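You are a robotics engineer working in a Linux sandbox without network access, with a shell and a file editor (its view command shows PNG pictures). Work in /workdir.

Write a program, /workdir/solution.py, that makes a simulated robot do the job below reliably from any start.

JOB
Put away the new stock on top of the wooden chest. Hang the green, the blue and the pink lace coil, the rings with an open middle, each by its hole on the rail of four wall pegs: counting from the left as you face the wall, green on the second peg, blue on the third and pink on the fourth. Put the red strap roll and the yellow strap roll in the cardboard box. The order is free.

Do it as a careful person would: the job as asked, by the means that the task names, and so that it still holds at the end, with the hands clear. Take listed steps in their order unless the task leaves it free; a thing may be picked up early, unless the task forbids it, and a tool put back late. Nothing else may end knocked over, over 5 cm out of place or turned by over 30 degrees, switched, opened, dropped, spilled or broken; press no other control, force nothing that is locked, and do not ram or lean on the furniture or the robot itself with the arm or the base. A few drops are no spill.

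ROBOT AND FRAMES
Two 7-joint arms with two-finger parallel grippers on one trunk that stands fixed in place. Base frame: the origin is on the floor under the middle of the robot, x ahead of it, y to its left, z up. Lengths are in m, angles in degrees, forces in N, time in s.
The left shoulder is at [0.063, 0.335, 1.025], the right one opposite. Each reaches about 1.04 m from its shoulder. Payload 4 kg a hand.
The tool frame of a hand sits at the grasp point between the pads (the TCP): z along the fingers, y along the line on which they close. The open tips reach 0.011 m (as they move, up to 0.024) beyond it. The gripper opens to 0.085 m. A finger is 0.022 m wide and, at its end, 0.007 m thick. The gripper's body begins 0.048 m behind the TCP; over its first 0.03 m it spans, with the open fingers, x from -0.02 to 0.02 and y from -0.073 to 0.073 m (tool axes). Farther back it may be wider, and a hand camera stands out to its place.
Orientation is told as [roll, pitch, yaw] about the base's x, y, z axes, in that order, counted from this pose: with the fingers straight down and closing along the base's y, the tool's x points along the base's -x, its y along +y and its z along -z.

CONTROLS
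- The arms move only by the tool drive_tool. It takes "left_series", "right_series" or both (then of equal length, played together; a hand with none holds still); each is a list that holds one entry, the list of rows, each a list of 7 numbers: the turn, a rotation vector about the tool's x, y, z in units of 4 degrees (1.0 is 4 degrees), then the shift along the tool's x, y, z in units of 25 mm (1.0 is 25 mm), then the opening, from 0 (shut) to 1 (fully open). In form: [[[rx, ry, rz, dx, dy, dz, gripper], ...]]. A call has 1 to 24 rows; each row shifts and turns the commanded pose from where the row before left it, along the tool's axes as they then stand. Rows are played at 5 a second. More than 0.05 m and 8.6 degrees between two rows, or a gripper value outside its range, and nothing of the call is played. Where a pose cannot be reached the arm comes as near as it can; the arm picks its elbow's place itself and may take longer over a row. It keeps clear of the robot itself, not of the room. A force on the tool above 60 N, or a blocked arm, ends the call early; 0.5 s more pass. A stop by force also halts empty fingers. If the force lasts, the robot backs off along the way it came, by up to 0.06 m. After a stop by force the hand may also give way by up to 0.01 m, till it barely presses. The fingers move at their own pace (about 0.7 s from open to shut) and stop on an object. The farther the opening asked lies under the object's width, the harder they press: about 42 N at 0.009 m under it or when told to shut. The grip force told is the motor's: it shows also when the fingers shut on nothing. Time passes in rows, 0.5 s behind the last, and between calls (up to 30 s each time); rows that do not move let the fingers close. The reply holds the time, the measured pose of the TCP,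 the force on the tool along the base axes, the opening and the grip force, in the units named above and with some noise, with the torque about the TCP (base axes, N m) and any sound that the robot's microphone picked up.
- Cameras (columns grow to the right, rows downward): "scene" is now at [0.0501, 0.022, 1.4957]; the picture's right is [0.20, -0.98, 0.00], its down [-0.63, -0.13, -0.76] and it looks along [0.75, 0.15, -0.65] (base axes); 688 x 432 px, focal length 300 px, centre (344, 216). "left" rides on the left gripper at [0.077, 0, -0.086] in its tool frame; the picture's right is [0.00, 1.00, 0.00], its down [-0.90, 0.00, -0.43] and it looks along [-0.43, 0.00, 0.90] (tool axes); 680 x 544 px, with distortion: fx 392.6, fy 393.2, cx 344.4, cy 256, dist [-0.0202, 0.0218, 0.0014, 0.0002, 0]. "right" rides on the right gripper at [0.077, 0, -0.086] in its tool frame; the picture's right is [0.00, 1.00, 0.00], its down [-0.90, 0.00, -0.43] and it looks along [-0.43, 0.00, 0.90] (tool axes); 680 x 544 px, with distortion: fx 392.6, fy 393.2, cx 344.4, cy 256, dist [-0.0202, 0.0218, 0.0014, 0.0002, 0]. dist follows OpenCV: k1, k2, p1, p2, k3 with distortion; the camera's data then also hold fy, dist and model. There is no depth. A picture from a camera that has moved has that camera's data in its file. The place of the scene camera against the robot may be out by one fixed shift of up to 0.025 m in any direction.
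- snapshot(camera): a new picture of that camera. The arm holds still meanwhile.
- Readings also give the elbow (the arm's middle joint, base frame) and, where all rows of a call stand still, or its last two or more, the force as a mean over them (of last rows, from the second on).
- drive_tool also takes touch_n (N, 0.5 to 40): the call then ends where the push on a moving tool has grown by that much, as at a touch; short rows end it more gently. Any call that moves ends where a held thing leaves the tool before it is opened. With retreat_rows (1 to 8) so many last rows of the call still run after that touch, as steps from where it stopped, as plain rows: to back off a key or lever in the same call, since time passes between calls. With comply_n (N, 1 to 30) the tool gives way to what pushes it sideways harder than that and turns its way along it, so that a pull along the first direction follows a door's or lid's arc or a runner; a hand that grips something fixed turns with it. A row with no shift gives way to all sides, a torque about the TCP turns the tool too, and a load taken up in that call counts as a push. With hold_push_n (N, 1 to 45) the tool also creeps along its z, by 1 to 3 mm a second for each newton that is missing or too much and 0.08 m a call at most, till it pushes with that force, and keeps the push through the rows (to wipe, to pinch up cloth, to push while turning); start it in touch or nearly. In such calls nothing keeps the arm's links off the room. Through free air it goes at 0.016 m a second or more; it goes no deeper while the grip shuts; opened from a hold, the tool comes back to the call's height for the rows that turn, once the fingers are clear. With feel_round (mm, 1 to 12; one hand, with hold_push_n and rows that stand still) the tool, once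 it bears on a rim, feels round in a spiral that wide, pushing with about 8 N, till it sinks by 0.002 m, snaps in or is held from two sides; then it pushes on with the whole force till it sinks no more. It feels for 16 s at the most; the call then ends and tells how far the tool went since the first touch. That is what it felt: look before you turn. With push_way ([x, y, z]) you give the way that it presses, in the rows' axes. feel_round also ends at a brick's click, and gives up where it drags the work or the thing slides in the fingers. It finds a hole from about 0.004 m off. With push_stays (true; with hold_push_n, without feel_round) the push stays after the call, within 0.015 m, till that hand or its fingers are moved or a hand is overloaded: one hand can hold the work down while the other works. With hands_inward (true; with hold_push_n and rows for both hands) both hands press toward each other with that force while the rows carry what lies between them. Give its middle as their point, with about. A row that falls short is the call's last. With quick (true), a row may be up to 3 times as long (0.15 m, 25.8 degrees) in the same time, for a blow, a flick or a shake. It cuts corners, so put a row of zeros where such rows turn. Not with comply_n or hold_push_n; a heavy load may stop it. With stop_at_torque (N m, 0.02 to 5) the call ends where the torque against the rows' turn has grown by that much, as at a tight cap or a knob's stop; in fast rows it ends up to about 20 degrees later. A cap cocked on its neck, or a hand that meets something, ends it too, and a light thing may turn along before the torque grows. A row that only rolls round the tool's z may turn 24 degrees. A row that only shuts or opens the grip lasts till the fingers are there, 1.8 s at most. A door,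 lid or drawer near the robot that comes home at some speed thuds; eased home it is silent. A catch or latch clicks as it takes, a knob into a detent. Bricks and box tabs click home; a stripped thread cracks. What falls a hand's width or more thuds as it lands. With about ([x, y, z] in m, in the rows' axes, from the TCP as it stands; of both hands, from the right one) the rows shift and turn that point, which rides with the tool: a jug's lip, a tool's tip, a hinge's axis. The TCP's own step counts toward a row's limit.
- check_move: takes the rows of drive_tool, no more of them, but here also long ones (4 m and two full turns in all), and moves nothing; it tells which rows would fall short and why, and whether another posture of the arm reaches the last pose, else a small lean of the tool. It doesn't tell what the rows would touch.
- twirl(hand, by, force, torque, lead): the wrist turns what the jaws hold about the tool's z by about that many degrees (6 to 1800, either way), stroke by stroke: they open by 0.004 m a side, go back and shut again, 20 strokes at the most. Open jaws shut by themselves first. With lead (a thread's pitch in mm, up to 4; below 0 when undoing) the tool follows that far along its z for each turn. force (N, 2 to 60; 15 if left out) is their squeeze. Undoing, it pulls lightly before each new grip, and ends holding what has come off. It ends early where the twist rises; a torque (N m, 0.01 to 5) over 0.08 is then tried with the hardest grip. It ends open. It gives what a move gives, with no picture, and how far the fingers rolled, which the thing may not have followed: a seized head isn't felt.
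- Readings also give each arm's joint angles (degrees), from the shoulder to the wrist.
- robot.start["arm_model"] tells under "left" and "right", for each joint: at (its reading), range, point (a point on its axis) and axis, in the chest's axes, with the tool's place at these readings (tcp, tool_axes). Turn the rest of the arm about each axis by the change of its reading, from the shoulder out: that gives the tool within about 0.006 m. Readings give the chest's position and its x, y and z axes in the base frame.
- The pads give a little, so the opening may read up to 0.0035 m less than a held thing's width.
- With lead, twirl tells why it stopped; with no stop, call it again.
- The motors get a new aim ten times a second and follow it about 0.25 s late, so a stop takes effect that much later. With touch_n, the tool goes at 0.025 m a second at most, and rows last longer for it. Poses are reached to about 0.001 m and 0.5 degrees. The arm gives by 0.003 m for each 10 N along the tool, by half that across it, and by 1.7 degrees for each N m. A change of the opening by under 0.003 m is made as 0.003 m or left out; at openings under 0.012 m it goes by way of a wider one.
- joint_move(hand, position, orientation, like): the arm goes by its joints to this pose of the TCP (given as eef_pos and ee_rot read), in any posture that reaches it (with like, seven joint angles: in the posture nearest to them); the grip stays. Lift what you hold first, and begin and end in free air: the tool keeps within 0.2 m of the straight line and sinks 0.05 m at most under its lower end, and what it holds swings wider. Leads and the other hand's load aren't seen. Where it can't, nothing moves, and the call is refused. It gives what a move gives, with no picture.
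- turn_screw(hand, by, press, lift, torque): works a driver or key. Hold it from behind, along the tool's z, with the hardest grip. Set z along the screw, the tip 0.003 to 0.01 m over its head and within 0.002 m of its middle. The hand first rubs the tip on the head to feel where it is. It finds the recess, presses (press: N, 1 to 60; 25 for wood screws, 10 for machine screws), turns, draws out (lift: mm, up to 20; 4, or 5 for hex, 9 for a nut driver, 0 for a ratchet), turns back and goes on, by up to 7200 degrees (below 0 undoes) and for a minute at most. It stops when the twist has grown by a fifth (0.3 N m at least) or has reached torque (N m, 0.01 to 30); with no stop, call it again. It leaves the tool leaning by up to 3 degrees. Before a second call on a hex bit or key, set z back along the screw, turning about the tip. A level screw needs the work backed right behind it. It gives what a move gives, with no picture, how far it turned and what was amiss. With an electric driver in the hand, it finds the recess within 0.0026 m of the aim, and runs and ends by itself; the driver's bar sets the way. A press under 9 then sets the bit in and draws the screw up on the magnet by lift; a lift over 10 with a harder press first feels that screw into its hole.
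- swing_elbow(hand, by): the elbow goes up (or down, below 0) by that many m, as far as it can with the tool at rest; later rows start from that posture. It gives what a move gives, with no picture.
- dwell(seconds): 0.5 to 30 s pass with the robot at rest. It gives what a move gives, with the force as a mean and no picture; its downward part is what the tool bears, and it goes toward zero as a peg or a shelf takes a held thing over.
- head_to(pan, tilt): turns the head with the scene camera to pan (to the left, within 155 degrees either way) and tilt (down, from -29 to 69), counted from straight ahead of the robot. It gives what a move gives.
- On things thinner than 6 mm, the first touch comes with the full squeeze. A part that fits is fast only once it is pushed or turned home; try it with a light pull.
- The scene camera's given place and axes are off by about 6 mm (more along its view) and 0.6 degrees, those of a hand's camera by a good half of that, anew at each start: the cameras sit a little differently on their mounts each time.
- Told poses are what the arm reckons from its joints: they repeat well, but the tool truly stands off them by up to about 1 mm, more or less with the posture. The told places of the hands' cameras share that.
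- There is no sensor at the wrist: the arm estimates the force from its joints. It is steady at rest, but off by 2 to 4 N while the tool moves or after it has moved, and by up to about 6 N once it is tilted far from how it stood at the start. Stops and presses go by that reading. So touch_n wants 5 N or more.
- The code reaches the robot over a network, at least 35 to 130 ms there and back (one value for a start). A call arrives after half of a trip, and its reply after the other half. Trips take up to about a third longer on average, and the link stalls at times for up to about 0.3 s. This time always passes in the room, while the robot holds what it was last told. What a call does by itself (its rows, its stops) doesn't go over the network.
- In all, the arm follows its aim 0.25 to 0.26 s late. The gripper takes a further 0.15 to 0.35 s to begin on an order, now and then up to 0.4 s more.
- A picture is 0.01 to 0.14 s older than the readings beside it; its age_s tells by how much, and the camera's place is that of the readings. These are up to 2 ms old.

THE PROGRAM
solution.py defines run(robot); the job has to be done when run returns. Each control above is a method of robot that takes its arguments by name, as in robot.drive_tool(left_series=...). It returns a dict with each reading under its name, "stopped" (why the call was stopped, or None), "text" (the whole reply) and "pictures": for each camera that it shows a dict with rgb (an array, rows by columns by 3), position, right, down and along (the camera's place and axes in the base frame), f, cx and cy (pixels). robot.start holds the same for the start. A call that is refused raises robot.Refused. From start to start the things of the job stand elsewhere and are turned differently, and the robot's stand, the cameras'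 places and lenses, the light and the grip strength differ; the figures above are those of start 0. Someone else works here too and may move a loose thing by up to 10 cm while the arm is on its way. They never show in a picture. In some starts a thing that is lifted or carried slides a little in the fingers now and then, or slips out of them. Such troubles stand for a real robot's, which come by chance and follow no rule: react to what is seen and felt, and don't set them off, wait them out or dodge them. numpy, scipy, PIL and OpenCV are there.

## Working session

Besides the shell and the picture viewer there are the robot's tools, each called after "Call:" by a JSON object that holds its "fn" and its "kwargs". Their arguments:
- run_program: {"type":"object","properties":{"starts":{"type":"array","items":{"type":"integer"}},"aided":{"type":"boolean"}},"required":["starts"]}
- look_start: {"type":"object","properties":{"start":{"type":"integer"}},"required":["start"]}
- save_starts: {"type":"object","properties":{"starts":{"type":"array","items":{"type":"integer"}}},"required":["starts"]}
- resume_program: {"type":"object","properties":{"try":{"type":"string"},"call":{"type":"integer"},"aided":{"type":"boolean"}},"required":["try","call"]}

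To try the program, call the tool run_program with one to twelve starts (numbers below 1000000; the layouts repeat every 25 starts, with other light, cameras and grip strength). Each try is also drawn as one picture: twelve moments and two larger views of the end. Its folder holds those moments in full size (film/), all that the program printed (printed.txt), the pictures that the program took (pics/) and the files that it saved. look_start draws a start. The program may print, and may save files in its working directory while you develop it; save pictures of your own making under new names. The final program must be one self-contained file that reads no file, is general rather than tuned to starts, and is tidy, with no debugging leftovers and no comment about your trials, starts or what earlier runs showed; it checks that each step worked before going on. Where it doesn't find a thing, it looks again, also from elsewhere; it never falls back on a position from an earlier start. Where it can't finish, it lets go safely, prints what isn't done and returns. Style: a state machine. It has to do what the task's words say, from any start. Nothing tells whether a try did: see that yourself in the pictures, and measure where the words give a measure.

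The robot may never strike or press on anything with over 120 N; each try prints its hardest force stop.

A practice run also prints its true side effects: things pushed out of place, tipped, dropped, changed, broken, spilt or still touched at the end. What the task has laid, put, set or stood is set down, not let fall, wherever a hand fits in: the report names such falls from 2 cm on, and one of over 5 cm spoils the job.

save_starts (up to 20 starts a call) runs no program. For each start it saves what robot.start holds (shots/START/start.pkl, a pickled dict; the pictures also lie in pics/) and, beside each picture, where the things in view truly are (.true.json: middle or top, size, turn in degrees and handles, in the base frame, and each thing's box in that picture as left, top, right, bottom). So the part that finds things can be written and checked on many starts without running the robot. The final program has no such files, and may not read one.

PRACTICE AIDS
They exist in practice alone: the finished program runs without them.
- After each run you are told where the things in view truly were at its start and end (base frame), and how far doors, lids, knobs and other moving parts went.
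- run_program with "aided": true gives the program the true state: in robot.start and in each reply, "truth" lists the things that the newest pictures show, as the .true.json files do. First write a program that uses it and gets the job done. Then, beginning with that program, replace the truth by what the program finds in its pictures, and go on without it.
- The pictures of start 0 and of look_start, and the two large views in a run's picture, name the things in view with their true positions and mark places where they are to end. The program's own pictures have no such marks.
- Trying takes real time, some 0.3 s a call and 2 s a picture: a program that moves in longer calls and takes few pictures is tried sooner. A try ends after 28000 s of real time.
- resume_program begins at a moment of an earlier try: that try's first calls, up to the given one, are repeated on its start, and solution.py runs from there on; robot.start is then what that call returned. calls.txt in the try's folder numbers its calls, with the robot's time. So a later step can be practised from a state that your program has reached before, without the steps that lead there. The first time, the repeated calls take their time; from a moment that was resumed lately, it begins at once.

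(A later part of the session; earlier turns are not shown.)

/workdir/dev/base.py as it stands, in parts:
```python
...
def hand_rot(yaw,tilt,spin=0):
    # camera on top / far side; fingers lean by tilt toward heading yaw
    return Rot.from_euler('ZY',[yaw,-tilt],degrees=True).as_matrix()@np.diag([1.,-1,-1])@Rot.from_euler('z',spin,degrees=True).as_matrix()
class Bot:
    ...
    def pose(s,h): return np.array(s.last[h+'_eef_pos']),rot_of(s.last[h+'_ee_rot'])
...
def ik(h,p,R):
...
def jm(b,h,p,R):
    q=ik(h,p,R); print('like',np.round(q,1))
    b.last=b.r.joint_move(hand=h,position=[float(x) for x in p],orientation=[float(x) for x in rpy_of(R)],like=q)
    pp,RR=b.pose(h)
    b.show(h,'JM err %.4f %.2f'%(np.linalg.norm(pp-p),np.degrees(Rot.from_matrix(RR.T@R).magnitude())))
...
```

```bash
cd /workdir; cat dev/base.py > solution.py; cat >> solution.py <<'EOF'
CAM=np.array([0.077,0,-0.086])
def run(robot):
    b=Bot(robot); out=[]
    def snap(c,tag):
        r=robot.snapshot(camera=c); pic=dict(r['pictures'][c]); 
        pic['jpg']=cv2.imencode('.png',pic.pop('rgb'))[1]
        out.append(dict(cam=c,tag=tag,pic=pic,truth=r['truth'],pose=b.pose(c) if c!='scene' else None,gap=b.last.get(c+'_finger_gap')))
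        return r['truth']
    def go(h,p,R):
        try: jm(b,h,np.array(p),R); return True
        except Exception as e: print('fail',h,p,e); return False
    for h,sg in (('left',1),('right',-1)):
        go(h,[0.45,0.25*sg,1.22],hand_rot(-15*sg,55))
    for h,sg in (('left',1),('right',-1)): snap(h,'over')
    for h,sg in (('left',1),('right',-1)):
        go(h,[0.33,0.33*sg,1.10],hand_rot(0,10))
    b.last=robot.head_to(pan=0,tilt=35)
    T=snap('scene','head')
    pegs={t['name'].split()[0]:np.array(t['top']) for t in T if 'peg' in t['name']}
    wall=pegs['second'][0]+0.065; yc=pegs['second'][1]-0.08
    for h,sg in (('left',1),('right',-1)):
        for dy,hd in ((0.2,-12),(0.05,-12)):
            R=hand_rot(hd*sg,68)
            if go(h,np.array([wall-0.35,yc+dy*sg,1.46])-R@CAM,R): snap(h,'peg')
        for t in T:
            if 'centre' not in t or 'drawer' in t['name'] or 'narrow' in t['name']: continue
            c=np.array(t['centre'])
            if (c[1]>0)!=(h=='left'): continue
            az=np.degrees(np.arctan2(c[1]-0.33*sg,c[0]-0.06))
            H=0.34 if 'box' in t['name'] else 0.24
            for tilt in (20,30,40,50,60):
                R=hand_rot(az,tilt); axis=R@np.array([-np.sin(np.radians(17)),0,np.cos(np.radians(17))])
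                p=c-H*axis-R@CAM
                q=ik(h,p,R)
                if q and q[3]>20:
                    if go(h,p,R): snap(h,'look '+t['name'])
                    break
        go(h,[0.33,0.33*sg,1.10],hand_rot(0,10))
    pickle.dump(out,open('data.pkl','wb'))
EOF
```

```text
(no output)
```

Call:
{"fn": "run_program", "kwargs": {"starts": [0,1,2,3,4,5,6,7,8,9,10,11], "aided": true}}

```text
start 0: the program ran to its end; ended at 60 s after 30 calls; force stops 0; side effects: none; picture: runs/008_start0/film.png
truly, at the start (base frame, m): lace coil middle [0.66, -0.05, 0.871], turned -99.0 degrees; third coil peg top [0.935, -0.12, 1.162], turned -90.0 degrees; lace coil middle [0.582, 0.129, 0.871], turned -87.0 degrees; second coil peg top [0.935, 0.04, 1.162], turned -90.0 degrees; lace coil middle [0.591, -0.234, 0.871], turned 8.0 degrees; fourth coil peg top [0.935, -0.28, 1.162], turned -90.0 degrees; wide strap roll middle [0.902, 0.023, 0.869], turned 165.0 degrees; order box middle [0.773, 0.263, 0.885], turned 64.0 degrees; wide strap roll middle [0.924, -0.106, 0.869], turned 122.0 degrees
truly, at the end (base frame, m): lace coil middle [0.66, -0.05, 0.871], turned -99.0 degrees; third coil peg top [0.935, -0.12, 1.162], turned -90.0 degrees; lace coil middle [0.582, 0.129, 0.871], turned -87.0 degrees; second coil peg top [0.935, 0.04, 1.162], turned -90.0 degrees; lace coil middle [0.591, -0.234, 0.871], turned 8.0 degrees; fourth coil peg top [0.935, -0.28, 1.162], turned -90.0 degrees; wide strap roll middle [0.902, 0.023, 0.869], turned 165.0 degrees; order box middle [0.773, 0.263, 0.885], turned 64.0 degrees; wide strap roll middle [0.924, -0.106, 0.869], turned 122.0 degrees; small spray bottle middle [0.1, -0.6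, 0.872], turned 0.0 degrees
truly, parts that move: top stock chest drawer slides from 0 (shut) to 343 (open) mm: 0 at the start, 0 to 0 on the way, 0 at the end
7]
JM err 0.0006 0.11 left 27.9 [0.7002, -0.0006, 1.356] [0.2, 68.0, 168.1] q [37.3, 19.4, 0.9, 61.4, 36.7, 39.3, -40.0] el [0.1739, 0.25, 1.422] F [0.1, -0.6, -1.6] gap 0.0851 0.1 None
like [21.1 15.8  0.  99.7  0.  44.5 -0. ]
JM err 0.0005 0.25 left 30.9 [0.5305, 0.1491, 1.0032] [-0.2, 20.1, 159.0] q [19.9, 15.8, -1.4, 99.8, 0.9, 44.3, -0.7] el [0.1688, 0.2959, 1.4298] F [0.3, -1.2, 0.9] gap 0.0851 0.1 None
like [20.  56.2  0.  34.   0.  59.8 -0. ]
JM err 0.0002 0.20 left 34.9 [0.8288, 0.0497, 0.9899] [0.0, 30.1, 159.8] q [19.8, 56.0, -0.1, 34.3, -0.1, 59.5, 0.3] el [0.3899, 0.2169, 1.26] F [-1.1, 0.4, -0.4] gap 0.0851 0.0 None
like [ 5.4 34.3  0.  49.1 -0.  76.6  0. ]
JM err 0.0009 0.21 left 37.0 [0.7124, 0.269, 1.1182] [0.2, 20.1, 174.7] q [5.8, 34.2, 1.8, 49.2, -1.6, 76.5, 1.0] el [0.2959, 0.311, 1.373] F [2.8, -1.5, -1.9] gap 0.0851 0.1 None
like [ -0.  -13.3   0.  108.6   0.   74.6   0. ]
JM err 0.0006 0.38 left 40.6 [0.3296, 0.3301, 1.0996] [0.1, 10.3, 179.8] q [2.2, -13.6, 1.9, 109.0, 0.4, 74.3, -0.1] el [-0.0388, 0.339, 1.4342] F [0.6, -0.4, 0.3] gap 0.0851 0.0 None
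like [  6.5   6.6   0.   77.9 -10.9  28.   11.7]
JM err 0.0007 0.32 right 43.8 [0.7005, -0.2294, 1.3563] [-0.1, 67.7, -168.2] q [4.2, 6.9, -2.5, 77.5, -9.8, 28.4, 10.9] el [0.1101, -0.3321, 1.443] F [-3.2, -4.4, -1.0] gap 0.0851 0.1 None
like [ 28.   13.    0.   70.1  28.1  32.9 -30.3]
JM err 0.0004 0.28 right 46.9 [0.6998, -0.0798, 1.3564] [-0.5, 67.8, -168.4] q [28.7, 13.0, 1.4, 70.0, 26.5, 32.8, -29.1] el [0.1459, -0.2891, 1.435] F [-2.7, -3.6, -0.2] gap 0.0851 0.0 None
like [25.  28.8  0.  79.6 -0.  51.6  0. ]
JM err 0.0003 0.35 right 49.4 [0.6095, -0.0733, 1.0034] [0.3, 20.2, -154.9] q [24.7, 28.7, -0.6, 79.9, 0.7, 51.3, -0.4] el [0.2458, -0.251, 1.394] F [-0.5, -1.8, -0.1] gap 0.0851 0.1 None
like [ 10.2  13.3   0.  103.1  -0.   43.6   0. ]
JM err 0.0012 0.23 right 51.6 [0.5362, -0.2447, 1.0044] [-0.2, 19.9, -169.9] q [9.6, 13.3, -0.3, 103.0, -0.3, 43.8, 0.4] el [0.1559, -0.319, 1.434] F [-0.3, -0.7, 0.9] gap 0.0851 0.1 None
like [14.5 55.3  0.  35.9  0.  58.8 -0. ]
JM err 0.0008 0.24 right 55.5 [0.8485, -0.1253, 0.9892] [0.2, 29.9, -165.5] q [14.5, 55.4, 0.1, 35.8, 0.1, 59.0, -0.1] el [0.397, -0.2481, 1.2641] F [-3.1, -3.7, 0.4] gap 0.0851 0.0 None
like [  0.  -13.3   0.  108.6  -0.   74.6  -0. ]
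JM err 0.0004 0.14 right 59.7 [0.3304, -0.3301, 1.1] [0.0, 9.9, 179.9] q [-0.1, -13.2, 0.2, 108.6, 0.0, 74.7, 0.2] el [-0.036, -0.335, 1.4339] F [-0.7, -1.0, -2.1] gap 0.0851 0.2 None

start 1: the program ran to its end; ended at 61 s after 30 calls; force stops 0; side effects: none; picture: runs/008_start1/film.png
truly, at the start (base frame, m): lace coil middle [0.513, 0.051, 0.871], turned -13.0 degrees; third coil peg top [0.835, -0.07, 1.162], turned -90.0 degrees; lace coil middle [0.493, 0.204, 0.871], turned 1.0 degrees; second coil peg top [0.835, 0.09, 1.162], turned -90.0 degrees; lace coil middle [0.541, -0.149, 0.871], turned 62.0 degrees; fourth coil peg top [0.835, -0.23, 1.162], turned -90.0 degrees; wide strap roll middle [0.831, 0.169, 0.869], turned 162.0 degrees; order box middle [0.603, 0.345, 0.885], turned -7.0 degrees; wide strap roll middle [0.854, -0.081, 0.869], turned -32.0 degrees
truly, at the end (base frame, m): lace coil middle [0.513, 0.051, 0.871], turned -13.0 degrees; third coil peg top [0.835, -0.07, 1.162], turned -90.0 degrees; lace coil middle [0.493, 0.204, 0.871], turned 1.0 degrees; second coil peg top [0.835, 0.09, 1.162], turned -90.0 degrees; lace coil middle [0.541, -0.149, 0.871], turned 62.0 degrees; fourth coil peg top [0.835, -0.23, 1.162], turned -90.0 degrees; wide strap roll middle [0.831, 0.169, 0.869], turned 162.0 degrees; order box middle [0.603, 0.345, 0.885], turned -7.0 degrees; wide strap roll middle [0.854, -0.081, 0.869], turned -32.0 degrees
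truly, parts that move: top stock chest drawer slides from 0 (shut) to 343 (open) mm: 0 at the start, 0 to 0 on the way, 0 at the end
2]
JM err 0.0005 0.15 left 27.8 [0.5997, 0.0492, 1.356] [0.4, 68.0, 168.4] q [38.7, 3.8, -1.8, 81.2, 44.9, 38.7, -49.4] el [0.0849, 0.317, 1.445] F [-0.2, -1.6, -0.1] gap 0.0851 0.0 None
like [ 31.6  12.3   0.  104.4  -0.   43.3   0. ]
JM err 0.0007 0.24 left 31.1 [0.4654, 0.0798, 1.003] [0.0, 19.8, 148.5] q [29.9, 12.5, -2.0, 104.2, 0.8, 43.5, -0.7] el [0.1422, 0.289, 1.4361] F [-0.2, -0.7, 0.5] gap 0.0851 0.0 None
like [ 16.2   1.9   0.  116.8  -0.   41.3   0. ]
JM err 0.0003 0.19 left 32.8 [0.44, 0.2195, 1.0035] [0.2, 20.0, 163.8] q [19.9, 1.8, 4.2, 116.9, -0.7, 41.3, 0.9] el [0.0751, 0.33, 1.4451] F [1.1, -0.6, -0.6] gap 0.0851 0.0 None
like [11.8 47.9  0.  44.7  0.  67.4 -0. ]
JM err 0.0001 0.36 left 37.1 [0.7767, 0.1803, 1.0015] [-0.2, 19.8, 167.9] q [12.4, 48.1, 1.8, 44.3, -1.5, 67.8, 1.0] el [0.367, 0.2681, 1.3062] F [0.3, -0.2, -0.3] gap 0.0851 0.0 None
like [-1.6  8.7  0.  87.2  0.  64.1 -0. ]
JM err 0.0004 0.24 left 39.8 [0.542, 0.3436, 1.1175] [0.2, 20.0, -178.5] q [0.0, 8.7, 2.4, 87.2, -1.0, 64.2, 1.2] el [0.1241, 0.335, 1.4411] F [0.6, -0.5, 0.8] gap 0.0851 0.0 None
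like [ -0.  -13.3   0.  108.6   0.   74.6   0. ]
JM err 0.0005 0.23 left 41.9 [0.3295, 0.33, 1.1001] [0.1, 10.1, -179.8] q [0.4, -13.4, 0.6, 108.8, 0.1, 74.6, -0.1] el [-0.0384, 0.3362, 1.4342] F [-0.2, 0.2, 0.0] gap 0.0851 0.0 None
like [ 19.3  -5.2   0.   90.   14.5  28.2 -15.6]
JM err 0.0007 0.14 right 45.0 [0.6, -0.1795, 1.357] [0.0, 67.9, -167.9] q [18.9, -5.2, -0.1, 89.8, 13.6, 28.4, -14.6] el [0.026, -0.3471, 1.4441] F [1.6, -2.1, 0.9] gap 0.0851 0.1 None
like [ 42.9   5.6   0.   79.2  46.9  40.7 -51.6]
JM err 0.0008 0.25 right 47.7 [0.6, -0.0287, 1.3563] [0.4, 67.8, -167.6] q [41.8, 5.8, -1.2, 78.7, 46.5, 41.0, -51.0] el [0.0949, -0.3059, 1.443] F [2.0, -3.2, -1.7] gap 0.0851 0.1 None
like [ 20.6  10.1   0.  107.3  -0.   42.6   0. ]
JM err 0.0009 0.13 right 51.2 [0.4892, -0.1688, 1.0027] [-0.1, 20.0, -159.5] q [19.6, 10.1, -0.8, 107.4, 0.0, 42.5, 0.2] el [0.1309, -0.31, 1.4392] F [0.5, 1.2, -0.8] gap 0.0851 0.0 None
like [17.4 59.   0.  21.7  0.  79.3 -0. ]
JM err 0.0138 1.88 right 55.8 [0.7975, -0.095, 1.0146] [-0.5, 21.8, -162.5] q [17.5, 55.9, 1.1, 26.6, -1.6, 75.8, 0.6] el [0.3942, -0.2299, 1.2601] F [-18.4, -4.4, 10.9] gap 0.0851 0.1 None
like [  0.  -13.3   0.  108.6  -0.   74.6  -0. ]
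JM err 0.0005 0.30 right 60.5 [0.3295, -0.3302, 1.1001] [0.0, 10.3, 180.0] q [0.6, -13.6, 0.7, 108.9, 0.2, 74.4, 0.0] el [-0.039, -0.336, 1.4341] F [1.8, 0.7, 0.1] gap 0.0851 0.1 None

start 2: the program ran to its end; ended at 57 s after 30 calls; force stops 0; side effects: none; picture: runs/008_start2/film.png
truly, at the start (base frame, m): lace coil middle [0.594, -0.057, 0.871], turned -117.0 degrees; third coil peg top [0.885, -0.07, 1.162], turned -90.0 degrees; lace coil middle [0.563, 0.1, 0.871], turned -145.0 degrees; second coil peg top [0.885, 0.09, 1.162], turned -90.0 degrees; lace coil middle [0.576, -0.194, 0.871], turned 172.0 degrees; fourth coil peg top [0.885, -0.23, 1.162], turned -90.0 degrees; wide strap roll middle [0.772, -0.102, 0.869], turned 154.0 degrees; order box middle [0.776, 0.26, 0.885], turned -179.0 degrees; wide strap roll middle [0.857, 0.063, 0.869], turned -41.0 degrees
truly, at the end (base frame, m): lace coil middle [0.594, -0.057, 0.871], turned -117.0 degrees; third coil peg top [0.885, -0.07, 1.162], turned -90.0 degrees; lace coil middle [0.563, 0.1, 0.871], turned -145.0 degrees; second coil peg top [0.885, 0.09, 1.162], turned -90.0 degrees; lace coil middle [0.576, -0.194, 0.871], turned 172.0 degrees; fourth coil peg top [0.885, -0.23, 1.162], turned -90.0 degrees; wide strap roll middle [0.772, -0.102, 0.869], turned 154.0 degrees; order box middle [0.776, 0.26, 0.885], turned -179.0 degrees; wide strap roll middle [0.857, 0.063, 0.869], turned -41.0 degrees; small spray bottle middle [0.05, -0.55, 0.872], turned 0.0 degrees; narrow strap roll middle [0.692, -0.21, 0.866], turned 78.0 degrees
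truly, parts that move: top stock chest drawer slides from 0 (shut) to 343 (open) mm: 0 at the start, 0 to 0 on the way, 0 at the end
.3]
JM err 0.0004 0.17 left 27.9 [0.6497, 0.0492, 1.3561] [-0.3, 68.0, 167.6] q [35.3, 9.2, 0.0, 75.0, 38.5, 35.9, -41.8] el [0.1179, 0.296, 1.44] F [4.9, 1.0, 3.8] gap 0.0852 0.0 None
like [ 24.6  15.    0.  100.8  -0.   44.2   0. ]
JM err 0.0005 0.09 left 30.9 [0.5122, 0.1233, 1.0038] [-0.1, 20.0, 155.4] q [22.6, 15.0, -2.3, 100.8, 1.0, 44.2, -0.7] el [0.1619, 0.293, 1.4312] F [1.5, -0.9, 2.2] gap 0.0852 0.0 None
like [ 5.6 34.9  0.  48.  -0.  77.1  0. ]
JM err 0.0006 0.33 left 34.2 [0.7152, 0.2661, 1.1169] [0.1, 19.8, 174.2] q [6.2, 35.0, 2.1, 47.9, -1.6, 77.3, 1.1] el [0.301, 0.309, 1.369] F [1.6, -1.5, 3.0] gap 0.0852 0.0 None
like [18.5 45.5  0.  55.9 -0.  48.7  0. ]
JM err 0.0009 0.28 left 36.5 [0.7835, 0.0869, 0.9894] [-0.2, 30.0, 161.6] q [18.4, 45.6, -0.4, 55.8, 0.8, 48.6, -0.6] el [0.3471, 0.2401, 1.3191] F [0.9, 0.4, 1.7] gap 0.0852 0.0 None
like [ -0.  -13.3   0.  108.6   0.   74.6   0. ]
JM err 0.0008 0.22 left 40.1 [0.3293, 0.3304, 1.1001] [0.1, 10.2, -180.0] q [0.4, -13.5, 0.7, 108.8, 0.1, 74.5, 0.3] el [-0.0379, 0.3361, 1.434] F [0.8, -1.4, 0.0] gap 0.0852 0.0 None
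like [16.4  1.2  0.  83.8  8.9 27.3 -9.6]
JM err 0.0010 0.25 right 43.2 [0.6504, -0.1787, 1.3561] [-0.5, 68.0, -168.3] q [7.3, 1.6, -9.1, 83.6, 8.8, 27.1, -9.3] el [0.0712, -0.3341, 1.445] F [-1.3, -2.6, -1.3] gap 0.0852 0.1 None
like [ 37.9  10.9   0.   72.8  41.2  38.  -44.9]
JM err 0.0003 0.36 right 45.9 [0.6497, -0.0297, 1.3565] [0.5, 67.7, -167.5] q [35.0, 11.1, -3.6, 72.3, 41.7, 38.8, -44.6] el [0.1293, -0.2881, 1.4379] F [0.5, -3.3, -0.5] gap 0.0852 0.0 None
like [27.1 20.8  0.  92.4 -0.  46.8  0. ]
JM err 0.0005 0.24 right 49.0 [0.5445, -0.0819, 1.0032] [0.2, 20.0, -153.0] q [25.6, 20.9, -2.2, 92.3, 1.6, 46.8, -1.4] el [0.1979, -0.27, 1.418] F [0.1, -1.5, 1.6] gap 0.0852 0.0 None
like [ 14.8  12.5   0.  104.1   0.   43.3  -0. ]
JM err 0.0004 0.30 right 50.6 [0.5226, -0.2083, 1.0037] [-0.1, 20.1, -165.0] q [15.7, 12.4, 1.6, 104.3, -1.0, 43.2, 1.4] el [0.1489, -0.3109, 1.4361] F [0.7, -1.2, -1.3] gap 0.0852 0.1 None
like [17.8 41.   0.  58.2 -0.  60.9  0. ]
JM err 0.0006 0.30 right 53.6 [0.7194, -0.1186, 1.0011] [0.3, 19.9, -162.2] q [18.4, 41.0, 1.4, 58.1, -0.9, 60.9, 0.5] el [0.3242, -0.2482, 1.342] F [-1.3, -1.9, 0.4] gap 0.0852 0.0 None
like [  0.  -13.3   0.  108.6  -0.   74.6  -0. ]
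JM err 0.0004 0.28 right 56.9 [0.3298, -0.3298, 1.1003] [0.2, 10.1, -179.8] q [0.6, -13.4, 0.5, 108.7, 0.3, 74.6, 0.0] el [-0.0372, -0.3361, 1.434] F [0.5, -0.6, 0.9] gap 0.0852 0.1 None

start 3: the program ran to its end; ended at 58 s after 30 calls; force stops 0; side effects: none; picture: runs/008_start3/film.png
truly, at the start (base frame, m): lace coil middle [0.626, 0.009, 0.871], turned -75.0 degrees; third coil peg top [0.935, -0.07, 1.162], turned -90.0 degrees; lace coil middle [0.643, 0.137, 0.871], turned 178.0 degrees; second coil peg top [0.935, 0.09, 1.162], turned -90.0 degrees; lace coil middle [0.629, -0.107, 0.871], turned 90.0 degrees; fourth coil peg top [0.935, -0.23, 1.162], turned -90.0 degrees; wide strap roll middle [0.824, 0.2, 0.869], turned 24.0 degrees; order box middle [0.84, 0.347, 0.885], turned 0.0 degrees; wide strap roll middle [0.915, -0.175, 0.869], turned 146.0 degrees
truly, at the end (base frame, m): lace coil middle [0.626, 0.009, 0.871], turned -75.0 degrees; third coil peg top [0.935, -0.07, 1.162], turned -90.0 degrees; lace coil middle [0.643, 0.137, 0.871], turned 178.0 degrees; second coil peg top [0.935, 0.09, 1.162], turned -90.0 degrees; lace coil middle [0.629, -0.107, 0.871], turned 90.0 degrees; fourth coil peg top [0.935, -0.23, 1.162], turned -90.0 degrees; wide strap roll middle [0.824, 0.2, 0.869], turned 24.0 degrees; order box middle [0.84, 0.347, 0.885], turned 0.0 degrees; wide strap roll middle [0.915, -0.175, 0.869], turned 146.0 degrees; small spray bottle middle [0.1, -0.55, 0.872], turned 0.0 degrees
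truly, parts that move: top stock chest drawer slides from 0 (shut) to 343 (open) mm: 0 at the start, 0 to 0 on the way, 0 at the end
7.2  32.6  35.3 -35.1]
JM err 0.0008 0.36 left 28.0 [0.6995, 0.0491, 1.3571] [-0.7, 67.8, 167.2] q [32.0, 15.2, 0.9, 66.9, 31.3, 35.5, -33.7] el [0.157, 0.276, 1.431] F [-1.6, 0.5, 0.0] gap 0.0851 0.0 None
like [29.6 27.3  0.  82.1  0.  50.6  0. ]
JM err 0.0005 0.27 left 30.7 [0.5777, 0.0368, 1.0037] [-0.2, 20.1, 150.2] q [28.3, 27.3, -1.8, 82.2, 1.4, 50.5, -0.7] el [0.2319, 0.2431, 1.399] F [0.3, -1.0, 0.4] gap 0.0851 0.0 None
like [18.3 22.6  0.  89.6 -0.  47.8  0. ]
JM err 0.0005 0.28 left 32.2 [0.59, 0.1548, 1.0038] [0.2, 20.2, 161.7] q [18.7, 22.4, 1.1, 90.0, -1.1, 47.4, 1.2] el [0.214, 0.2839, 1.4139] F [0.2, -1.1, 0.3] gap 0.0851 0.1 None
like [ 9.7 45.6  0.  49.3  0.  65.1 -0. ]
JM err 0.0003 0.38 left 34.9 [0.7695, 0.2092, 1.0016] [-0.1, 19.8, 170.0] q [9.6, 45.8, 0.2, 48.9, -0.3, 65.5, 0.5] el [0.3581, 0.285, 1.3179] F [-1.0, -0.8, 0.6] gap 0.0851 0.1 None
like [-1.2 49.2  0.  20.5  0.  90.3 -0. ]
JM err 0.0002 0.21 left 37.2 [0.7791, 0.3456, 1.1175] [0.0, 20.2, -178.7] q [-0.9, 48.7, 2.4, 21.6, -2.1, 89.5, 0.5] el [0.376, 0.3399, 1.3018] F [0.1, -1.1, -0.6] gap 0.0851 0.1 None
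like [ -0.  -13.3   0.  108.6   0.   74.6   0. ]
JM err 0.0002 0.36 left 42.0 [0.3299, 0.33, 1.1002] [-0.2, 10.3, 179.9] q [-0.3, -13.5, -0.1, 108.8, 0.2, 74.4, 0.2] el [-0.038, 0.335, 1.434] F [0.9, -0.8, -0.3] gap 0.0851 0.0 None
like [14.2  7.9  0.  76.5  4.4 27.7 -4.7]
JM err 0.0007 0.28 right 45.2 [0.6999, -0.1792, 1.3557] [-0.5, 67.8, -168.4] q [12.8, 8.0, -1.4, 76.4, 4.2, 27.9, -4.5] el [0.118, -0.322, 1.441] F [-5.3, 0.1, -2.7] gap 0.0851 0.0 None
like [ 33.9  16.8   0.   65.   35.   37.  -37.7]
JM err 0.0007 0.19 right 47.9 [0.7003, -0.0293, 1.3559] [0.3, 67.9, -167.6] q [34.3, 16.8, 1.1, 65.0, 33.7, 36.8, -36.6] el [0.1641, -0.2662, 1.428] F [-4.6, 2.5, -3.5] gap 0.0851 0.0 None
like [21.4 22.2  0.  90.2 -0.  47.6  0. ]
JM err 0.0003 0.11 right 50.7 [0.5776, -0.1272, 1.0037] [0.1, 20.0, -158.5] q [20.3, 22.3, -1.4, 90.1, 0.8, 47.7, -0.4] el [0.212, -0.2799, 1.4139] F [-1.3, 0.2, -1.3] gap 0.0851 0.0 None
like [10.3 50.4  0.  46.  -0.  53.6  0. ]
JM err 0.0005 0.22 right 53.7 [0.8382, -0.1889, 0.9895] [-0.1, 29.8, -169.8] q [10.8, 50.4, 1.8, 45.9, -2.0, 53.9, 1.0] el [0.38, -0.2749, 1.293] F [-3.4, 1.6, -1.5] gap 0.0851 0.0 None
like [  0.  -13.3   0.  108.6  -0.   74.6  -0. ]
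JM err 0.0006 0.21 right 57.6 [0.3296, -0.3296, 1.1002] [-0.1, 10.0, 179.8] q [1.6, -13.4, 1.4, 108.8, 0.3, 74.6, -0.4] el [-0.037, -0.3381, 1.4341] F [-1.5, -0.7, -1.1] gap 0.0851 0.2 None

start 4: the program ran to its end; ended at 57 s after 30 calls; force stops 0; side effects: none; picture: runs/008_start4/film.png
truly, at the start (base frame, m): lace coil middle [0.511, -0.103, 0.871], turned 96.0 degrees; third coil peg top [0.835, -0.07, 1.162], turned -90.0 degrees; lace coil middle [0.501, 0.153, 0.871], turned 171.0 degrees; second coil peg top [0.835, 0.09, 1.162], turned -90.0 degrees; lace coil middle [0.494, -0.211, 0.871], turned 162.0 degrees; fourth coil peg top [0.835, -0.23, 1.162], turned -90.0 degrees; wide strap roll middle [0.753, 0.043, 0.869], turned -40.0 degrees; order box middle [0.733, 0.269, 0.885], turned 178.0 degrees; wide strap roll middle [0.763, -0.107, 0.869], turned 131.0 degrees
truly, at the end (base frame, m): lace coil middle [0.511, -0.103, 0.871], turned 96.0 degrees; third coil peg top [0.835, -0.07, 1.162], turned -90.0 degrees; lace coil middle [0.501, 0.153, 0.871], turned 171.0 degrees; second coil peg top [0.835, 0.09, 1.162], turned -90.0 degrees; lace coil middle [0.494, -0.211, 0.871], turned 162.0 degrees; fourth coil peg top [0.835, -0.23, 1.162], turned -90.0 degrees; wide strap roll middle [0.753, 0.043, 0.869], turned -40.0 degrees; order box middle [0.733, 0.269, 0.885], turned 178.0 degrees; wide strap roll middle [0.763, -0.107, 0.869], turned 131.0 degrees; narrow strap roll middle [0.675, -0.21, 0.866], turned 78.0 degrees
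truly, parts that move: top stock chest drawer slides from 0 (shut) to 343 (open) mm: 0 at the start, 0 to 0 on the way, 0 at the end
err 0.0003 0.10 left 27.9 [0.5999, 0.0493, 1.3562] [0.0, 68.0, 168.1] q [38.6, 3.9, -1.9, 81.0, 45.1, 39.0, -49.4] el [0.085, 0.317, 1.4452] F [0.9, -1.9, 0.5] gap 0.0853 0.1 None
like [ 21.9   5.1   0.  113.3   0.   41.6  -0. ]
JM err 0.0004 0.20 left 31.2 [0.4495, 0.1733, 1.0036] [-0.2, 20.0, 158.0] q [20.2, 5.1, -1.8, 113.2, 0.5, 41.6, -0.2] el [0.097, 0.3222, 1.4441] F [1.4, -0.5, 0.4] gap 0.0853 0.0 None
like [22.5 41.4  0.  57.4  0.  61.2  0. ]
JM err 0.0002 0.28 left 34.5 [0.7018, 0.0642, 1.0017] [-0.2, 19.8, 157.5] q [22.0, 41.6, -1.0, 57.0, 1.0, 61.7, -0.5] el [0.321, 0.2301, 1.3401] F [0.1, 0.4, 0.7] gap 0.0853 0.0 None
like [ 5.2 27.6  0.  60.4 -0.  72.   0. ]
JM err 0.0008 0.21 left 36.3 [0.6729, 0.2748, 1.118] [0.2, 19.9, 174.9] q [4.8, 27.7, -0.2, 60.1, -0.2, 72.2, 0.2] el [0.256, 0.319, 1.397] F [1.7, -0.7, 0.8] gap 0.0853 0.1 None
like [ -0.  -13.3   0.  108.6   0.   74.6   0. ]
JM err 0.0008 0.28 left 39.3 [0.3293, 0.33, 1.0997] [-0.2, 10.2, 180.0] q [0.6, -13.5, 0.5, 108.9, 0.3, 74.4, -0.1] el [-0.0379, 0.3359, 1.4341] F [1.0, -0.4, 2.0] gap 0.0853 0.1 None
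like [ 19.3  -5.2   0.   90.   14.5  28.2 -15.6]
JM err 0.0007 0.29 right 42.4 [0.5996, -0.1788, 1.3567] [0.6, 67.9, -167.3] q [16.0, -5.2, -2.7, 89.8, 13.0, 28.2, -14.0] el [0.025, -0.3459, 1.444] F [3.0, -0.7, 1.0] gap 0.0853 0.1 None
like [ 42.9   5.6   0.   79.2  46.9  40.7 -51.6]
JM err 0.0009 0.32 right 45.1 [0.5995, -0.0287, 1.356] [0.3, 67.7, -167.7] q [41.0, 5.7, -2.0, 78.8, 46.6, 41.1, -51.0] el [0.095, -0.3068, 1.4429] F [0.6, -0.8, 1.2] gap 0.0853 0.0 None
like [ 26.7   8.9   0.  108.8  -0.   42.3   0. ]
JM err 0.0002 0.30 right 48.6 [0.4616, -0.128, 1.0035] [0.0, 20.1, -153.0] q [24.0, 9.0, -2.7, 108.8, 0.5, 42.2, 0.0] el [0.1221, -0.308, 1.4401] F [-0.7, 1.0, 0.2] gap 0.0853 0.1 None
like [ 15.3   1.8   0.  116.9   0.   41.3  -0. ]
JM err 0.0003 0.33 right 50.1 [0.4403, -0.2259, 1.0034] [-0.1, 20.3, -164.8] q [17.2, 1.5, 2.3, 117.3, -0.4, 40.9, 0.6] el [0.0732, -0.3321, 1.4448] F [2.2, 2.0, 0.1] gap 0.0853 0.0 None
like [17.6 39.4  0.  61.1 -0.  59.5  0. ]
JM err 0.0002 0.19 right 53.5 [0.7101, -0.1236, 1.0014] [0.2, 20.0, -162.3] q [17.6, 39.4, 0.1, 61.1, 0.2, 59.4, 0.0] el [0.3159, -0.2539, 1.3498] F [0.6, -0.5, 0.8] gap 0.0853 0.0 None
like [  0.  -13.3   0.  108.6  -0.   74.6  -0. ]
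JM err 0.0007 0.23 right 56.7 [0.3296, -0.3306, 1.0998] [-0.2, 10.1, 179.9] q [0.7, -13.4, 1.0, 108.8, 0.0, 74.5, 0.2] el [-0.0378, -0.3372, 1.4341] F [1.6, 0.2, -0.4] gap 0.0853 0.1 None

start 5: the program ran to its end; ended at 60 s after 30 calls; force stops 0; side effects: none; picture: runs/008_start5/film.png
truly, at the start (base frame, m): lace coil middle [0.608, -0.063, 0.871], turned 24.0 degrees; third coil peg top [0.885, -0.07, 1.162], turned -90.0 degrees; lace coil middle [0.569, 0.11, 0.871], turned 173.0 degrees; second coil peg top [0.885, 0.09, 1.162], turned -90.0 degrees; lace coil middle [0.579, -0.212, 0.871], turned 146.0 degrees; fourth coil peg top [0.885, -0.23, 1.162], turned -90.0 degrees; wide strap roll middle [0.851, 0.061, 0.869], turned -21.0 degrees; order box middle [0.773, 0.282, 0.885], turned 141.0 degrees; wide strap roll middle [0.89, -0.054, 0.869], turned 43.0 degrees
truly, at the end (base frame, m): lace coil middle [0.608, -0.063, 0.871], turned 24.0 degrees; third coil peg top [0.885, -0.07, 1.162], turned -90.0 degrees; lace coil middle [0.569, 0.11, 0.871], turned 173.0 degrees; second coil peg top [0.885, 0.09, 1.162], turned -90.0 degrees; lace coil middle [0.579, -0.212, 0.871], turned 146.0 degrees; fourth coil peg top [0.885, -0.23, 1.162], turned -90.0 degrees; wide strap roll middle [0.851, 0.061, 0.869], turned -21.0 degrees; order box middle [0.773, 0.282, 0.885], turned 141.0 degrees; wide strap roll middle [0.89, -0.054, 0.869], turned 43.0 degrees; small spray bottle middle [0.05, -0.55, 0.872], turned 0.0 degrees
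truly, parts that move: top stock chest drawer slides from 0 (shut) to 343 (open) mm: 0 at the start, 0 to 0 on the way, 0 at the end
]
JM err 0.0007 0.39 left 28.4 [0.6502, 0.0495, 1.3559] [-0.3, 67.7, 167.5] q [35.6, 9.2, 0.5, 74.7, 37.5, 36.1, -40.9] el [0.1179, 0.2947, 1.44] F [2.3, -1.6, 0.3] gap 0.0852 0.1 None
like [ 23.4  15.2   0.  100.6  -0.   44.3   0. ]
JM err 0.0005 0.22 left 31.6 [0.5176, 0.1322, 1.0033] [-0.2, 20.1, 156.6] q [23.0, 15.1, -0.4, 100.7, 0.4, 44.1, -0.2] el [0.163, 0.2919, 1.431] F [0.5, -0.9, 0.0] gap 0.0852 0.1 None
like [18.8 44.7  0.  57.5 -0.  47.9  0. ]
JM err 0.0003 0.28 left 34.6 [0.7775, 0.0858, 0.9897] [-0.2, 29.8, 161.2] q [19.4, 44.8, 1.3, 57.2, -1.1, 48.2, 0.6] el [0.3409, 0.237, 1.3233] F [-1.0, -1.0, -0.5] gap 0.0852 0.0 None
like [ 3.9 34.1  0.  49.5  0.  76.4 -0. ]
JM err 0.0008 0.24 left 37.1 [0.7121, 0.2868, 1.1175] [0.2, 20.1, 176.1] q [3.5, 33.9, -0.1, 49.9, -0.2, 76.1, 0.4] el [0.2941, 0.321, 1.3741] F [0.1, -2.7, -0.7] gap 0.0852 0.1 None
like [ -0.  -13.3   0.  108.6   0.   74.6   0. ]
JM err 0.0007 0.10 left 40.7 [0.3295, 0.3299, 1.1005] [0.1, 10.0, -180.0] q [-0.3, -13.4, 0.2, 108.6, -0.2, 74.7, 0.5] el [-0.0371, 0.3351, 1.4341] F [0.3, 0.5, 0.3] gap 0.0852 0.0 None
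like [16.4  1.2  0.  83.8  8.9 27.3 -9.6]
JM err 0.0004 0.30 right 44.1 [0.6502, -0.1795, 1.3565] [-0.2, 67.8, -168.4] q [9.3, 1.5, -7.1, 83.4, 9.4, 27.6, -10.0] el [0.0709, -0.3339, 1.4449] F [4.1, -0.7, -1.1] gap 0.0852 0.0 None
like [ 37.9  10.9   0.   72.8  41.2  38.  -44.9]
JM err 0.0003 0.11 right 46.9 [0.65, -0.0295, 1.3565] [0.1, 67.9, -167.9] q [38.0, 10.9, 0.4, 72.7, 40.7, 38.0, -44.4] el [0.1258, -0.285, 1.4379] F [3.8, -0.9, 0.2] gap 0.0852 0.0 None
like [26.  22.   0.  90.5 -0.  47.5 -0. ]
JM err 0.0004 0.24 right 50.1 [0.5582, -0.0871, 1.0032] [-0.2, 20.1, -154.2] q [25.5, 22.0, -0.3, 90.7, -0.1, 47.2, 0.0] el [0.2049, -0.267, 1.415] F [1.8, 0.7, 1.7] gap 0.0852 0.0 None
like [ 12.8  12.4   0.  104.3  -0.   43.3   0. ]
JM err 0.0005 0.32 right 51.9 [0.5247, -0.2244, 1.004] [-0.1, 20.3, -167.2] q [12.5, 12.2, 0.1, 104.6, -0.4, 42.9, 0.6] el [0.148, -0.3161, 1.4361] F [0.8, -0.5, -0.3] gap 0.0852 0.0 None
like [18.4 51.5  0.  43.7 -0.  54.8  0. ]
JM err 0.0005 0.26 right 55.6 [0.8161, -0.0787, 0.9894] [-0.2, 29.8, -161.7] q [18.1, 51.6, -0.5, 43.5, 0.1, 55.1, 0.1] el [0.3752, -0.2329, 1.2859] F [2.1, -0.5, -0.3] gap 0.0852 0.0 None
like [  0.  -13.3   0.  108.6  -0.   74.6  -0. ]
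JM err 0.0001 0.25 right 59.5 [0.33, -0.33, 1.1001] [-0.1, 10.2, -179.9] q [0.5, -13.4, 0.8, 108.8, 0.0, 74.5, 0.3] el [-0.0379, -0.3359, 1.4342] F [1.2, 1.1, 0.3] gap 0.0852 0.1 None

start 6: the program ran to its end; ended at 54 s after 30 calls; force stops 0; side effects: none; picture: runs/008_start6/film.png
truly, at the start (base frame, m): lace coil middle [0.55, -0.055, 0.871], turned 180.0 degrees; third coil peg top [0.885, -0.12, 1.162], turned -90.0 degrees; lace coil middle [0.551, 0.047, 0.871], turned 36.0 degrees; second coil peg top [0.885, 0.04, 1.162], turned -90.0 degrees; lace coil middle [0.54, -0.222, 0.871], turned 104.0 degrees; fourth coil peg top [0.885, -0.28, 1.162], turned -90.0 degrees; wide strap roll middle [0.657, -0.142, 0.869], turned -69.0 degrees; order box middle [0.626, 0.262, 0.885], turned 47.0 degrees; wide strap roll middle [0.868, -0.254, 0.869], turned -155.0 degrees
truly, at the end (base frame, m): lace coil middle [0.55, -0.055, 0.871], turned 180.0 degrees; third coil peg top [0.885, -0.12, 1.162], turned -90.0 degrees; lace coil middle [0.551, 0.047, 0.871], turned 36.0 degrees; second coil peg top [0.885, 0.04, 1.162], turned -90.0 degrees; lace coil middle [0.54, -0.222, 0.871], turned 104.0 degrees; fourth coil peg top [0.885, -0.28, 1.162], turned -90.0 degrees; wide strap roll middle [0.657, -0.142, 0.869], turned -69.0 degrees; order box middle [0.626, 0.262, 0.885], turned 47.0 degrees; wide strap roll middle [0.868, -0.254, 0.869], turned -155.0 degrees; narrow strap roll middle [0.688, -0.26, 0.866], turned 78.0 degrees
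truly, parts that move: top stock chest drawer slides from 0 (shut) to 343 (open) mm: 0 at the start, 0 to 0 on the way, 0 at the end; bench power switch turns from -14 (shut) to 14 (open) degrees: -14 at the start, -14 to -14 on the way, -14 at the end

JM err 0.0005 0.28 left 26.8 [0.65, -0.0008, 1.3568] [0.2, 67.8, 168.0] q [39.2, 13.7, -2.4, 68.9, 44.1, 41.2, -47.6] el [0.1412, 0.2711, 1.4341] F [1.4, -0.7, -2.3] gap 0.0851 0.1 None
like [30.  16.7  0.  98.4  0.  44.9 -0. ]
JM err 0.0005 0.24 left 30.1 [0.5033, 0.075, 1.0036] [-0.1, 20.1, 150.2] q [28.4, 16.7, -1.9, 98.5, 1.1, 44.7, -1.0] el [0.169, 0.277, 1.4281] F [1.6, 0.1, -1.8] gap 0.0851 0.0 None
like [ 6.9 12.4  0.  82.6  0.  65.  -0. ]
JM err 0.0011 0.30 left 32.0 [0.5657, 0.2702, 1.1179] [0.3, 20.1, 173.3] q [7.8, 12.2, 1.9, 82.8, -1.0, 64.9, 1.0] el [0.1491, 0.3229, 1.436] F [-0.1, -0.2, -2.9] gap 0.0851 0.0 None
like [ -0.  -13.3   0.  108.6   0.   74.6   0. ]
JM err 0.0004 0.14 left 34.1 [0.3297, 0.3301, 1.0998] [0.0, 10.1, 179.9] q [0.4, -13.4, 0.6, 108.8, 0.0, 74.5, 0.3] el [-0.038, 0.3358, 1.4341] F [1.2, -1.3, -2.5] gap 0.0851 0.0 None
like [ 7.5 -0.2  0.  85.3 -9.1 27.3  9.7]
JM err 0.0007 0.10 right 37.2 [0.6498, -0.2287, 1.3565] [0.0, 67.9, -168.0] q [5.5, 0.0, -2.0, 85.0, -9.0, 27.5, 9.7] el [0.0599, -0.3351, 1.446] F [1.6, -0.9, -0.7] gap 0.0851 0.1 None
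like [ 31.7   6.9   0.   77.6  34.4  33.6 -37.4]
JM err 0.0007 0.15 right 40.5 [0.6503, -0.079, 1.3565] [0.4, 68.0, -167.6] q [31.7, 7.0, 0.2, 77.5, 34.0, 33.5, -36.8] el [0.1061, -0.3079, 1.4419] F [1.3, -0.4, -0.3] gap 0.0851 0.1 None
like [29.3 16.1  0.  99.3 -0.  44.6 -0. ]
JM err 0.0009 0.30 right 43.2 [0.5013, -0.082, 1.0027] [-0.1, 20.1, -151.0] q [28.4, 16.1, -1.0, 99.5, 0.5, 44.4, -0.6] el [0.1651, -0.279, 1.4291] F [-0.5, -0.7, -0.9] gap 0.0851 0.1 None
like [ 12.7   7.3   0.  110.8   0.   42.   -0. ]
JM err 0.0008 0.41 right 45.0 [0.4853, -0.2347, 1.0035] [-0.3, 20.3, -167.4] q [12.3, 7.0, 0.2, 111.2, -0.7, 41.6, 1.0] el [0.111, -0.3239, 1.4419] F [1.0, -1.1, -1.7] gap 0.0851 0.1 None
like [17.5 24.2  0.  87.5  0.  48.3 -0. ]
JM err 0.0004 0.24 right 46.9 [0.604, -0.1583, 1.0016] [-0.2, 19.9, -162.7] q [16.4, 24.3, -1.4, 87.3, 0.6, 48.6, -0.5] el [0.2279, -0.2861, 1.4079] F [-0.2, -0.6, -0.3] gap 0.0851 0.1 None
like [ 5.4 53.   0.  34.3 -0.  72.7  0. ]
JM err 0.0008 0.23 right 50.1 [0.813, -0.2598, 1.0011] [-0.1, 19.8, -174.6] q [5.8, 53.2, 2.4, 33.9, -2.3, 73.1, 1.0] el [0.3959, -0.301, 1.2759] F [-0.1, -0.7, -0.8] gap 0.0851 0.1 None
like [  0.  -13.3   0.  108.6  -0.   74.6  -0. ]
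JM err 0.0005 0.25 right 54.2 [0.3297, -0.3301, 1.1004] [0.1, 10.2, 179.9] q [-0.5, -13.4, -0.2, 108.7, 0.0, 74.5, 0.3] el [-0.038, -0.3341, 1.434] F [0.4, -0.3, -0.9] gap 0.0851 0.0 None

start 7: the program ran to its end; ended at 56 s after 30 calls; force stops 0; side effects: none; picture: runs/008_start7/film.png
truly, at the start (base frame, m): lace coil middle [0.584, -0.084, 0.871], turned 54.0 degrees; third coil peg top [0.885, -0.07, 1.162], turned -90.0 degrees; lace coil middle [0.557, 0.132, 0.871], turned -84.0 degrees; second coil peg top [0.885, 0.09, 1.162], turned -90.0 degrees; lace coil middle [0.605, -0.265, 0.871], turned 57.0 degrees; fourth coil peg top [0.885, -0.23, 1.162], turned -90.0 degrees; wide strap roll middle [0.715, 0.079, 0.869], turned 42.0 degrees; order box middle [0.732, 0.312, 0.885], turned -87.0 degrees; wide strap roll middle [0.881, -0.082, 0.869], turned 87.0 degrees
truly, at the end (base frame, m): lace coil middle [0.584, -0.084, 0.871], turned 54.0 degrees; third coil peg top [0.885, -0.07, 1.162], turned -90.0 degrees; lace coil middle [0.557, 0.132, 0.871], turned -84.0 degrees; second coil peg top [0.885, 0.09, 1.162], turned -90.0 degrees; lace coil middle [0.605, -0.265, 0.871], turned 57.0 degrees; fourth coil peg top [0.885, -0.23, 1.162], turned -90.0 degrees; wide strap roll middle [0.715, 0.079, 0.869], turned 42.0 degrees; order box middle [0.732, 0.312, 0.885], turned -87.0 degrees; wide strap roll middle [0.881, -0.082, 0.869], turned 87.0 degrees; small spray bottle middle [0.05, -0.55, 0.872], turned 0.0 degrees
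truly, parts that move: top stock chest drawer slides from 0 (shut) to 343 (open) mm: 0 at the start, 0 to 0 on the way, 0 at the end
  36.2 -42.3]
JM err 0.0004 0.15 left 28.1 [0.6501, 0.0496, 1.3565] [0.2, 67.9, 168.1] q [35.7, 9.2, 0.7, 74.8, 37.7, 36.0, -41.3] el [0.118, 0.295, 1.44] F [-4.6, -2.9, -2.0] gap 0.0851 0.0 None
like [ 21.7  12.7   0.  103.9  -0.   43.4  -0. ]
JM err 0.0005 0.26 left 31.0 [0.505, 0.1526, 1.0033] [0.2, 20.1, 158.5] q [20.9, 12.6, -0.7, 104.2, -0.1, 43.1, 0.1] el [0.1481, 0.3021, 1.4352] F [-2.6, 0.0, 0.2] gap 0.0851 0.0 None
like [21.  34.2  0.  70.7  0.  55.2 -0. ]
JM err 0.0006 0.21 left 33.3 [0.6632, 0.0988, 1.0009] [0.2, 20.0, 159.0] q [20.7, 34.2, 0.0, 70.7, -0.3, 55.1, 0.5] el [0.283, 0.2511, 1.373] F [-3.0, -1.5, 0.2] gap 0.0851 0.1 None
like [ 1.5 27.1  0.  61.3  0.  71.6 -0. ]
JM err 0.0007 0.20 left 35.2 [0.6716, 0.3143, 1.1173] [0.2, 20.0, 178.6] q [1.9, 27.1, 1.2, 61.3, -1.0, 71.6, 0.8] el [0.2521, 0.329, 1.399] F [-2.3, -1.2, 1.0] gap 0.0851 0.0 None
like [ -0.  -13.3   0.  108.6   0.   74.6   0. ]
JM err 0.0005 0.22 left 38.2 [0.3296, 0.3303, 1.1] [0.0, 10.1, -179.8] q [0.3, -13.4, 0.5, 108.8, 0.2, 74.5, -0.1] el [-0.0381, 0.3359, 1.4339] F [-1.8, -0.2, 0.4] gap 0.0851 0.0 None
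like [16.4  1.2  0.  83.8  8.9 27.3 -9.6]
JM err 0.0006 0.15 right 41.3 [0.6499, -0.1789, 1.3562] [0.1, 68.1, -167.8] q [7.5, 1.5, -9.0, 83.7, 9.2, 27.1, -9.5] el [0.0709, -0.334, 1.445] F [2.6, 3.5, -0.1] gap 0.0851 0.1 None
like [ 37.9  10.9   0.   72.8  41.2  38.  -44.9]
JM err 0.0009 0.11 right 43.9 [0.65, -0.0291, 1.3556] [-0.3, 68.0, -168.3] q [35.0, 11.0, -3.6, 72.8, 42.5, 38.3, -45.7] el [0.1292, -0.2882, 1.4378] F [1.1, 4.1, 0.4] gap 0.0851 0.2 None
like [25.1 18.2  0.  96.2 -0.  45.6 -0. ]
JM err 0.0006 0.18 right 47.0 [0.5334, -0.1071, 1.0034] [0.1, 19.9, -154.7] q [24.4, 18.3, -0.8, 96.1, 0.4, 45.7, 0.0] el [0.1819, -0.28, 1.4241] F [2.5, 1.6, 0.5] gap 0.0851 0.1 None
like [  6.8  14.4   0.  101.5  -0.   44.    0. ]
JM err 0.0008 0.20 right 48.8 [0.5494, -0.2719, 1.0041] [-0.2, 20.0, -173.2] q [7.7, 14.3, 1.6, 101.6, -1.1, 44.1, 1.2] el [0.1639, -0.3209, 1.4319] F [1.6, 2.4, -0.3] gap 0.0851 0.1 None
like [16.8 48.3  0.  50.2 -0.  51.5  0. ]
JM err 0.0006 0.10 right 52.0 [0.8062, -0.1042, 0.9895] [-0.1, 30.0, -163.2] q [16.5, 48.3, -0.3, 50.4, 0.1, 51.3, 0.1] el [0.3629, -0.2461, 1.3049] F [1.3, 1.9, 0.6] gap 0.0851 0.0 None
like [  0.  -13.3   0.  108.6  -0.   74.6  -0. ]
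JM err 0.0007 0.22 right 55.5 [0.3294, -0.3299, 1.1003] [-0.1, 10.2, -180.0] q [0.5, -13.5, 0.8, 108.8, 0.0, 74.5, 0.3] el [-0.038, -0.3359, 1.4338] F [0.8, 1.4, 0.7] gap 0.0851 0.1 None

start 8: the program ran to its end; ended at 58 s after 30 calls; force stops 1, the hardest at 62 N; side effects: none; picture: runs/008_start8/film.png
truly, at the start (base frame, m): lace coil middle [0.529, -0.048, 0.871], turned 117.0 degrees; third coil peg top [0.835, -0.12, 1.162], turned -90.0 degrees; lace coil middle [0.532, 0.082, 0.871], turned -151.0 degrees; second coil peg top [0.835, 0.04, 1.162], turned -90.0 degrees; lace coil middle [0.515, -0.203, 0.871], turned -158.0 degrees; fourth coil peg top [0.835, -0.28, 1.162], turned -90.0 degrees; wide strap roll middle [0.788, -0.019, 0.869], turned 159.0 degrees; order box middle [0.776, 0.135, 0.885], turned -171.0 degrees; wide strap roll middle [0.837, -0.328, 0.869], turned -131.0 degrees
truly, at the end (base frame, m): lace coil middle [0.529, -0.048, 0.871], turned 117.0 degrees; third coil peg top [0.835, -0.12, 1.162], turned -90.0 degrees; lace coil middle [0.532, 0.082, 0.871], turned -151.0 degrees; second coil peg top [0.835, 0.04, 1.162], turned -90.0 degrees; lace coil middle [0.515, -0.203, 0.871], turned -158.0 degrees; wide strap roll middle [0.788, -0.019, 0.869], turned 159.0 degrees; order box middle [0.776, 0.135, 0.885], turned -171.0 degrees; wide strap roll middle [0.837, -0.328, 0.869], turned -131.0 degrees; narrow strap roll middle [0.638, -0.26, 0.866], turned 78.0 degrees; top stock chest drawer middle [0.607, -0.04, 0.732], slid to 0.0 (shut 0.0, open 0.343)
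truly, parts that move: top stock chest drawer slides from 0 (shut) to 343 (open) mm: 0 at the start, 0 to 0 on the way, 0 at the end; bench power switch turns from -14 (shut) to 14 (open) degrees: -14 at the start, -14 to -14 on the way, -14 at the end
3.3, -0.3] gap 0.0853 0.0 None
like [ 27.7  12.5   0.  104.2  -0.   43.3   0. ]
JM err 0.0006 0.30 left 31.0 [0.4823, 0.1079, 1.0035] [-0.2, 20.2, 152.1] q [25.2, 12.4, -3.0, 104.4, 1.4, 43.0, -1.0] el [0.144, 0.2971, 1.436] F [1.3, 1.6, -0.5] gap 0.0853 0.0 None
like [15.2 39.3  0.  40.  -0.  80.6  0. ]
JM err 0.0004 0.16 left 34.8 [0.7176, 0.151, 1.1177] [-0.1, 20.0, 164.6] q [15.8, 39.3, 1.9, 40.0, -1.4, 80.7, 0.8] el [0.3179, 0.2621, 1.35] F [1.7, 1.5, 0.3] gap 0.0853 0.2 None
like [ -0.  -13.3   0.  108.6   0.   74.6   0. ]
JM err 0.0002 0.22 left 38.8 [0.3302, 0.3301, 1.1001] [0.0, 10.2, 179.9] q [0.2, -13.4, 0.5, 108.8, 0.1, 74.5, 0.4] el [-0.0381, 0.3359, 1.4339] F [0.5, 0.5, 0.9] gap 0.0853 0.0 None
like [ 9.  -6.9  0.  91.4 -6.1 27.6  6.5]
JM err 0.0003 0.14 right 41.9 [0.5998, -0.2297, 1.3564] [-0.1, 67.9, -168.0] q [5.9, -6.8, -2.1, 91.2, -8.3, 28.0, 8.6] el [0.011, -0.341, 1.4429] F [-2.8, 0.7, -0.6] gap 0.0853 0.1 None
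like [ 36.4   1.2   0.   83.9  40.7  36.  -44.4]
JM err 0.0003 0.13 right 45.4 [0.6, -0.0793, 1.3562] [-0.2, 67.9, -168.2] q [18.7, 1.8, -18.1, 83.3, 41.4, 36.3, -44.8] el [0.0718, -0.3323, 1.4451] F [-1.1, 0.7, 0.0] gap 0.0853 0.0 None
like [ 31.   14.2   0.  101.8   0.   43.9  -0. ]
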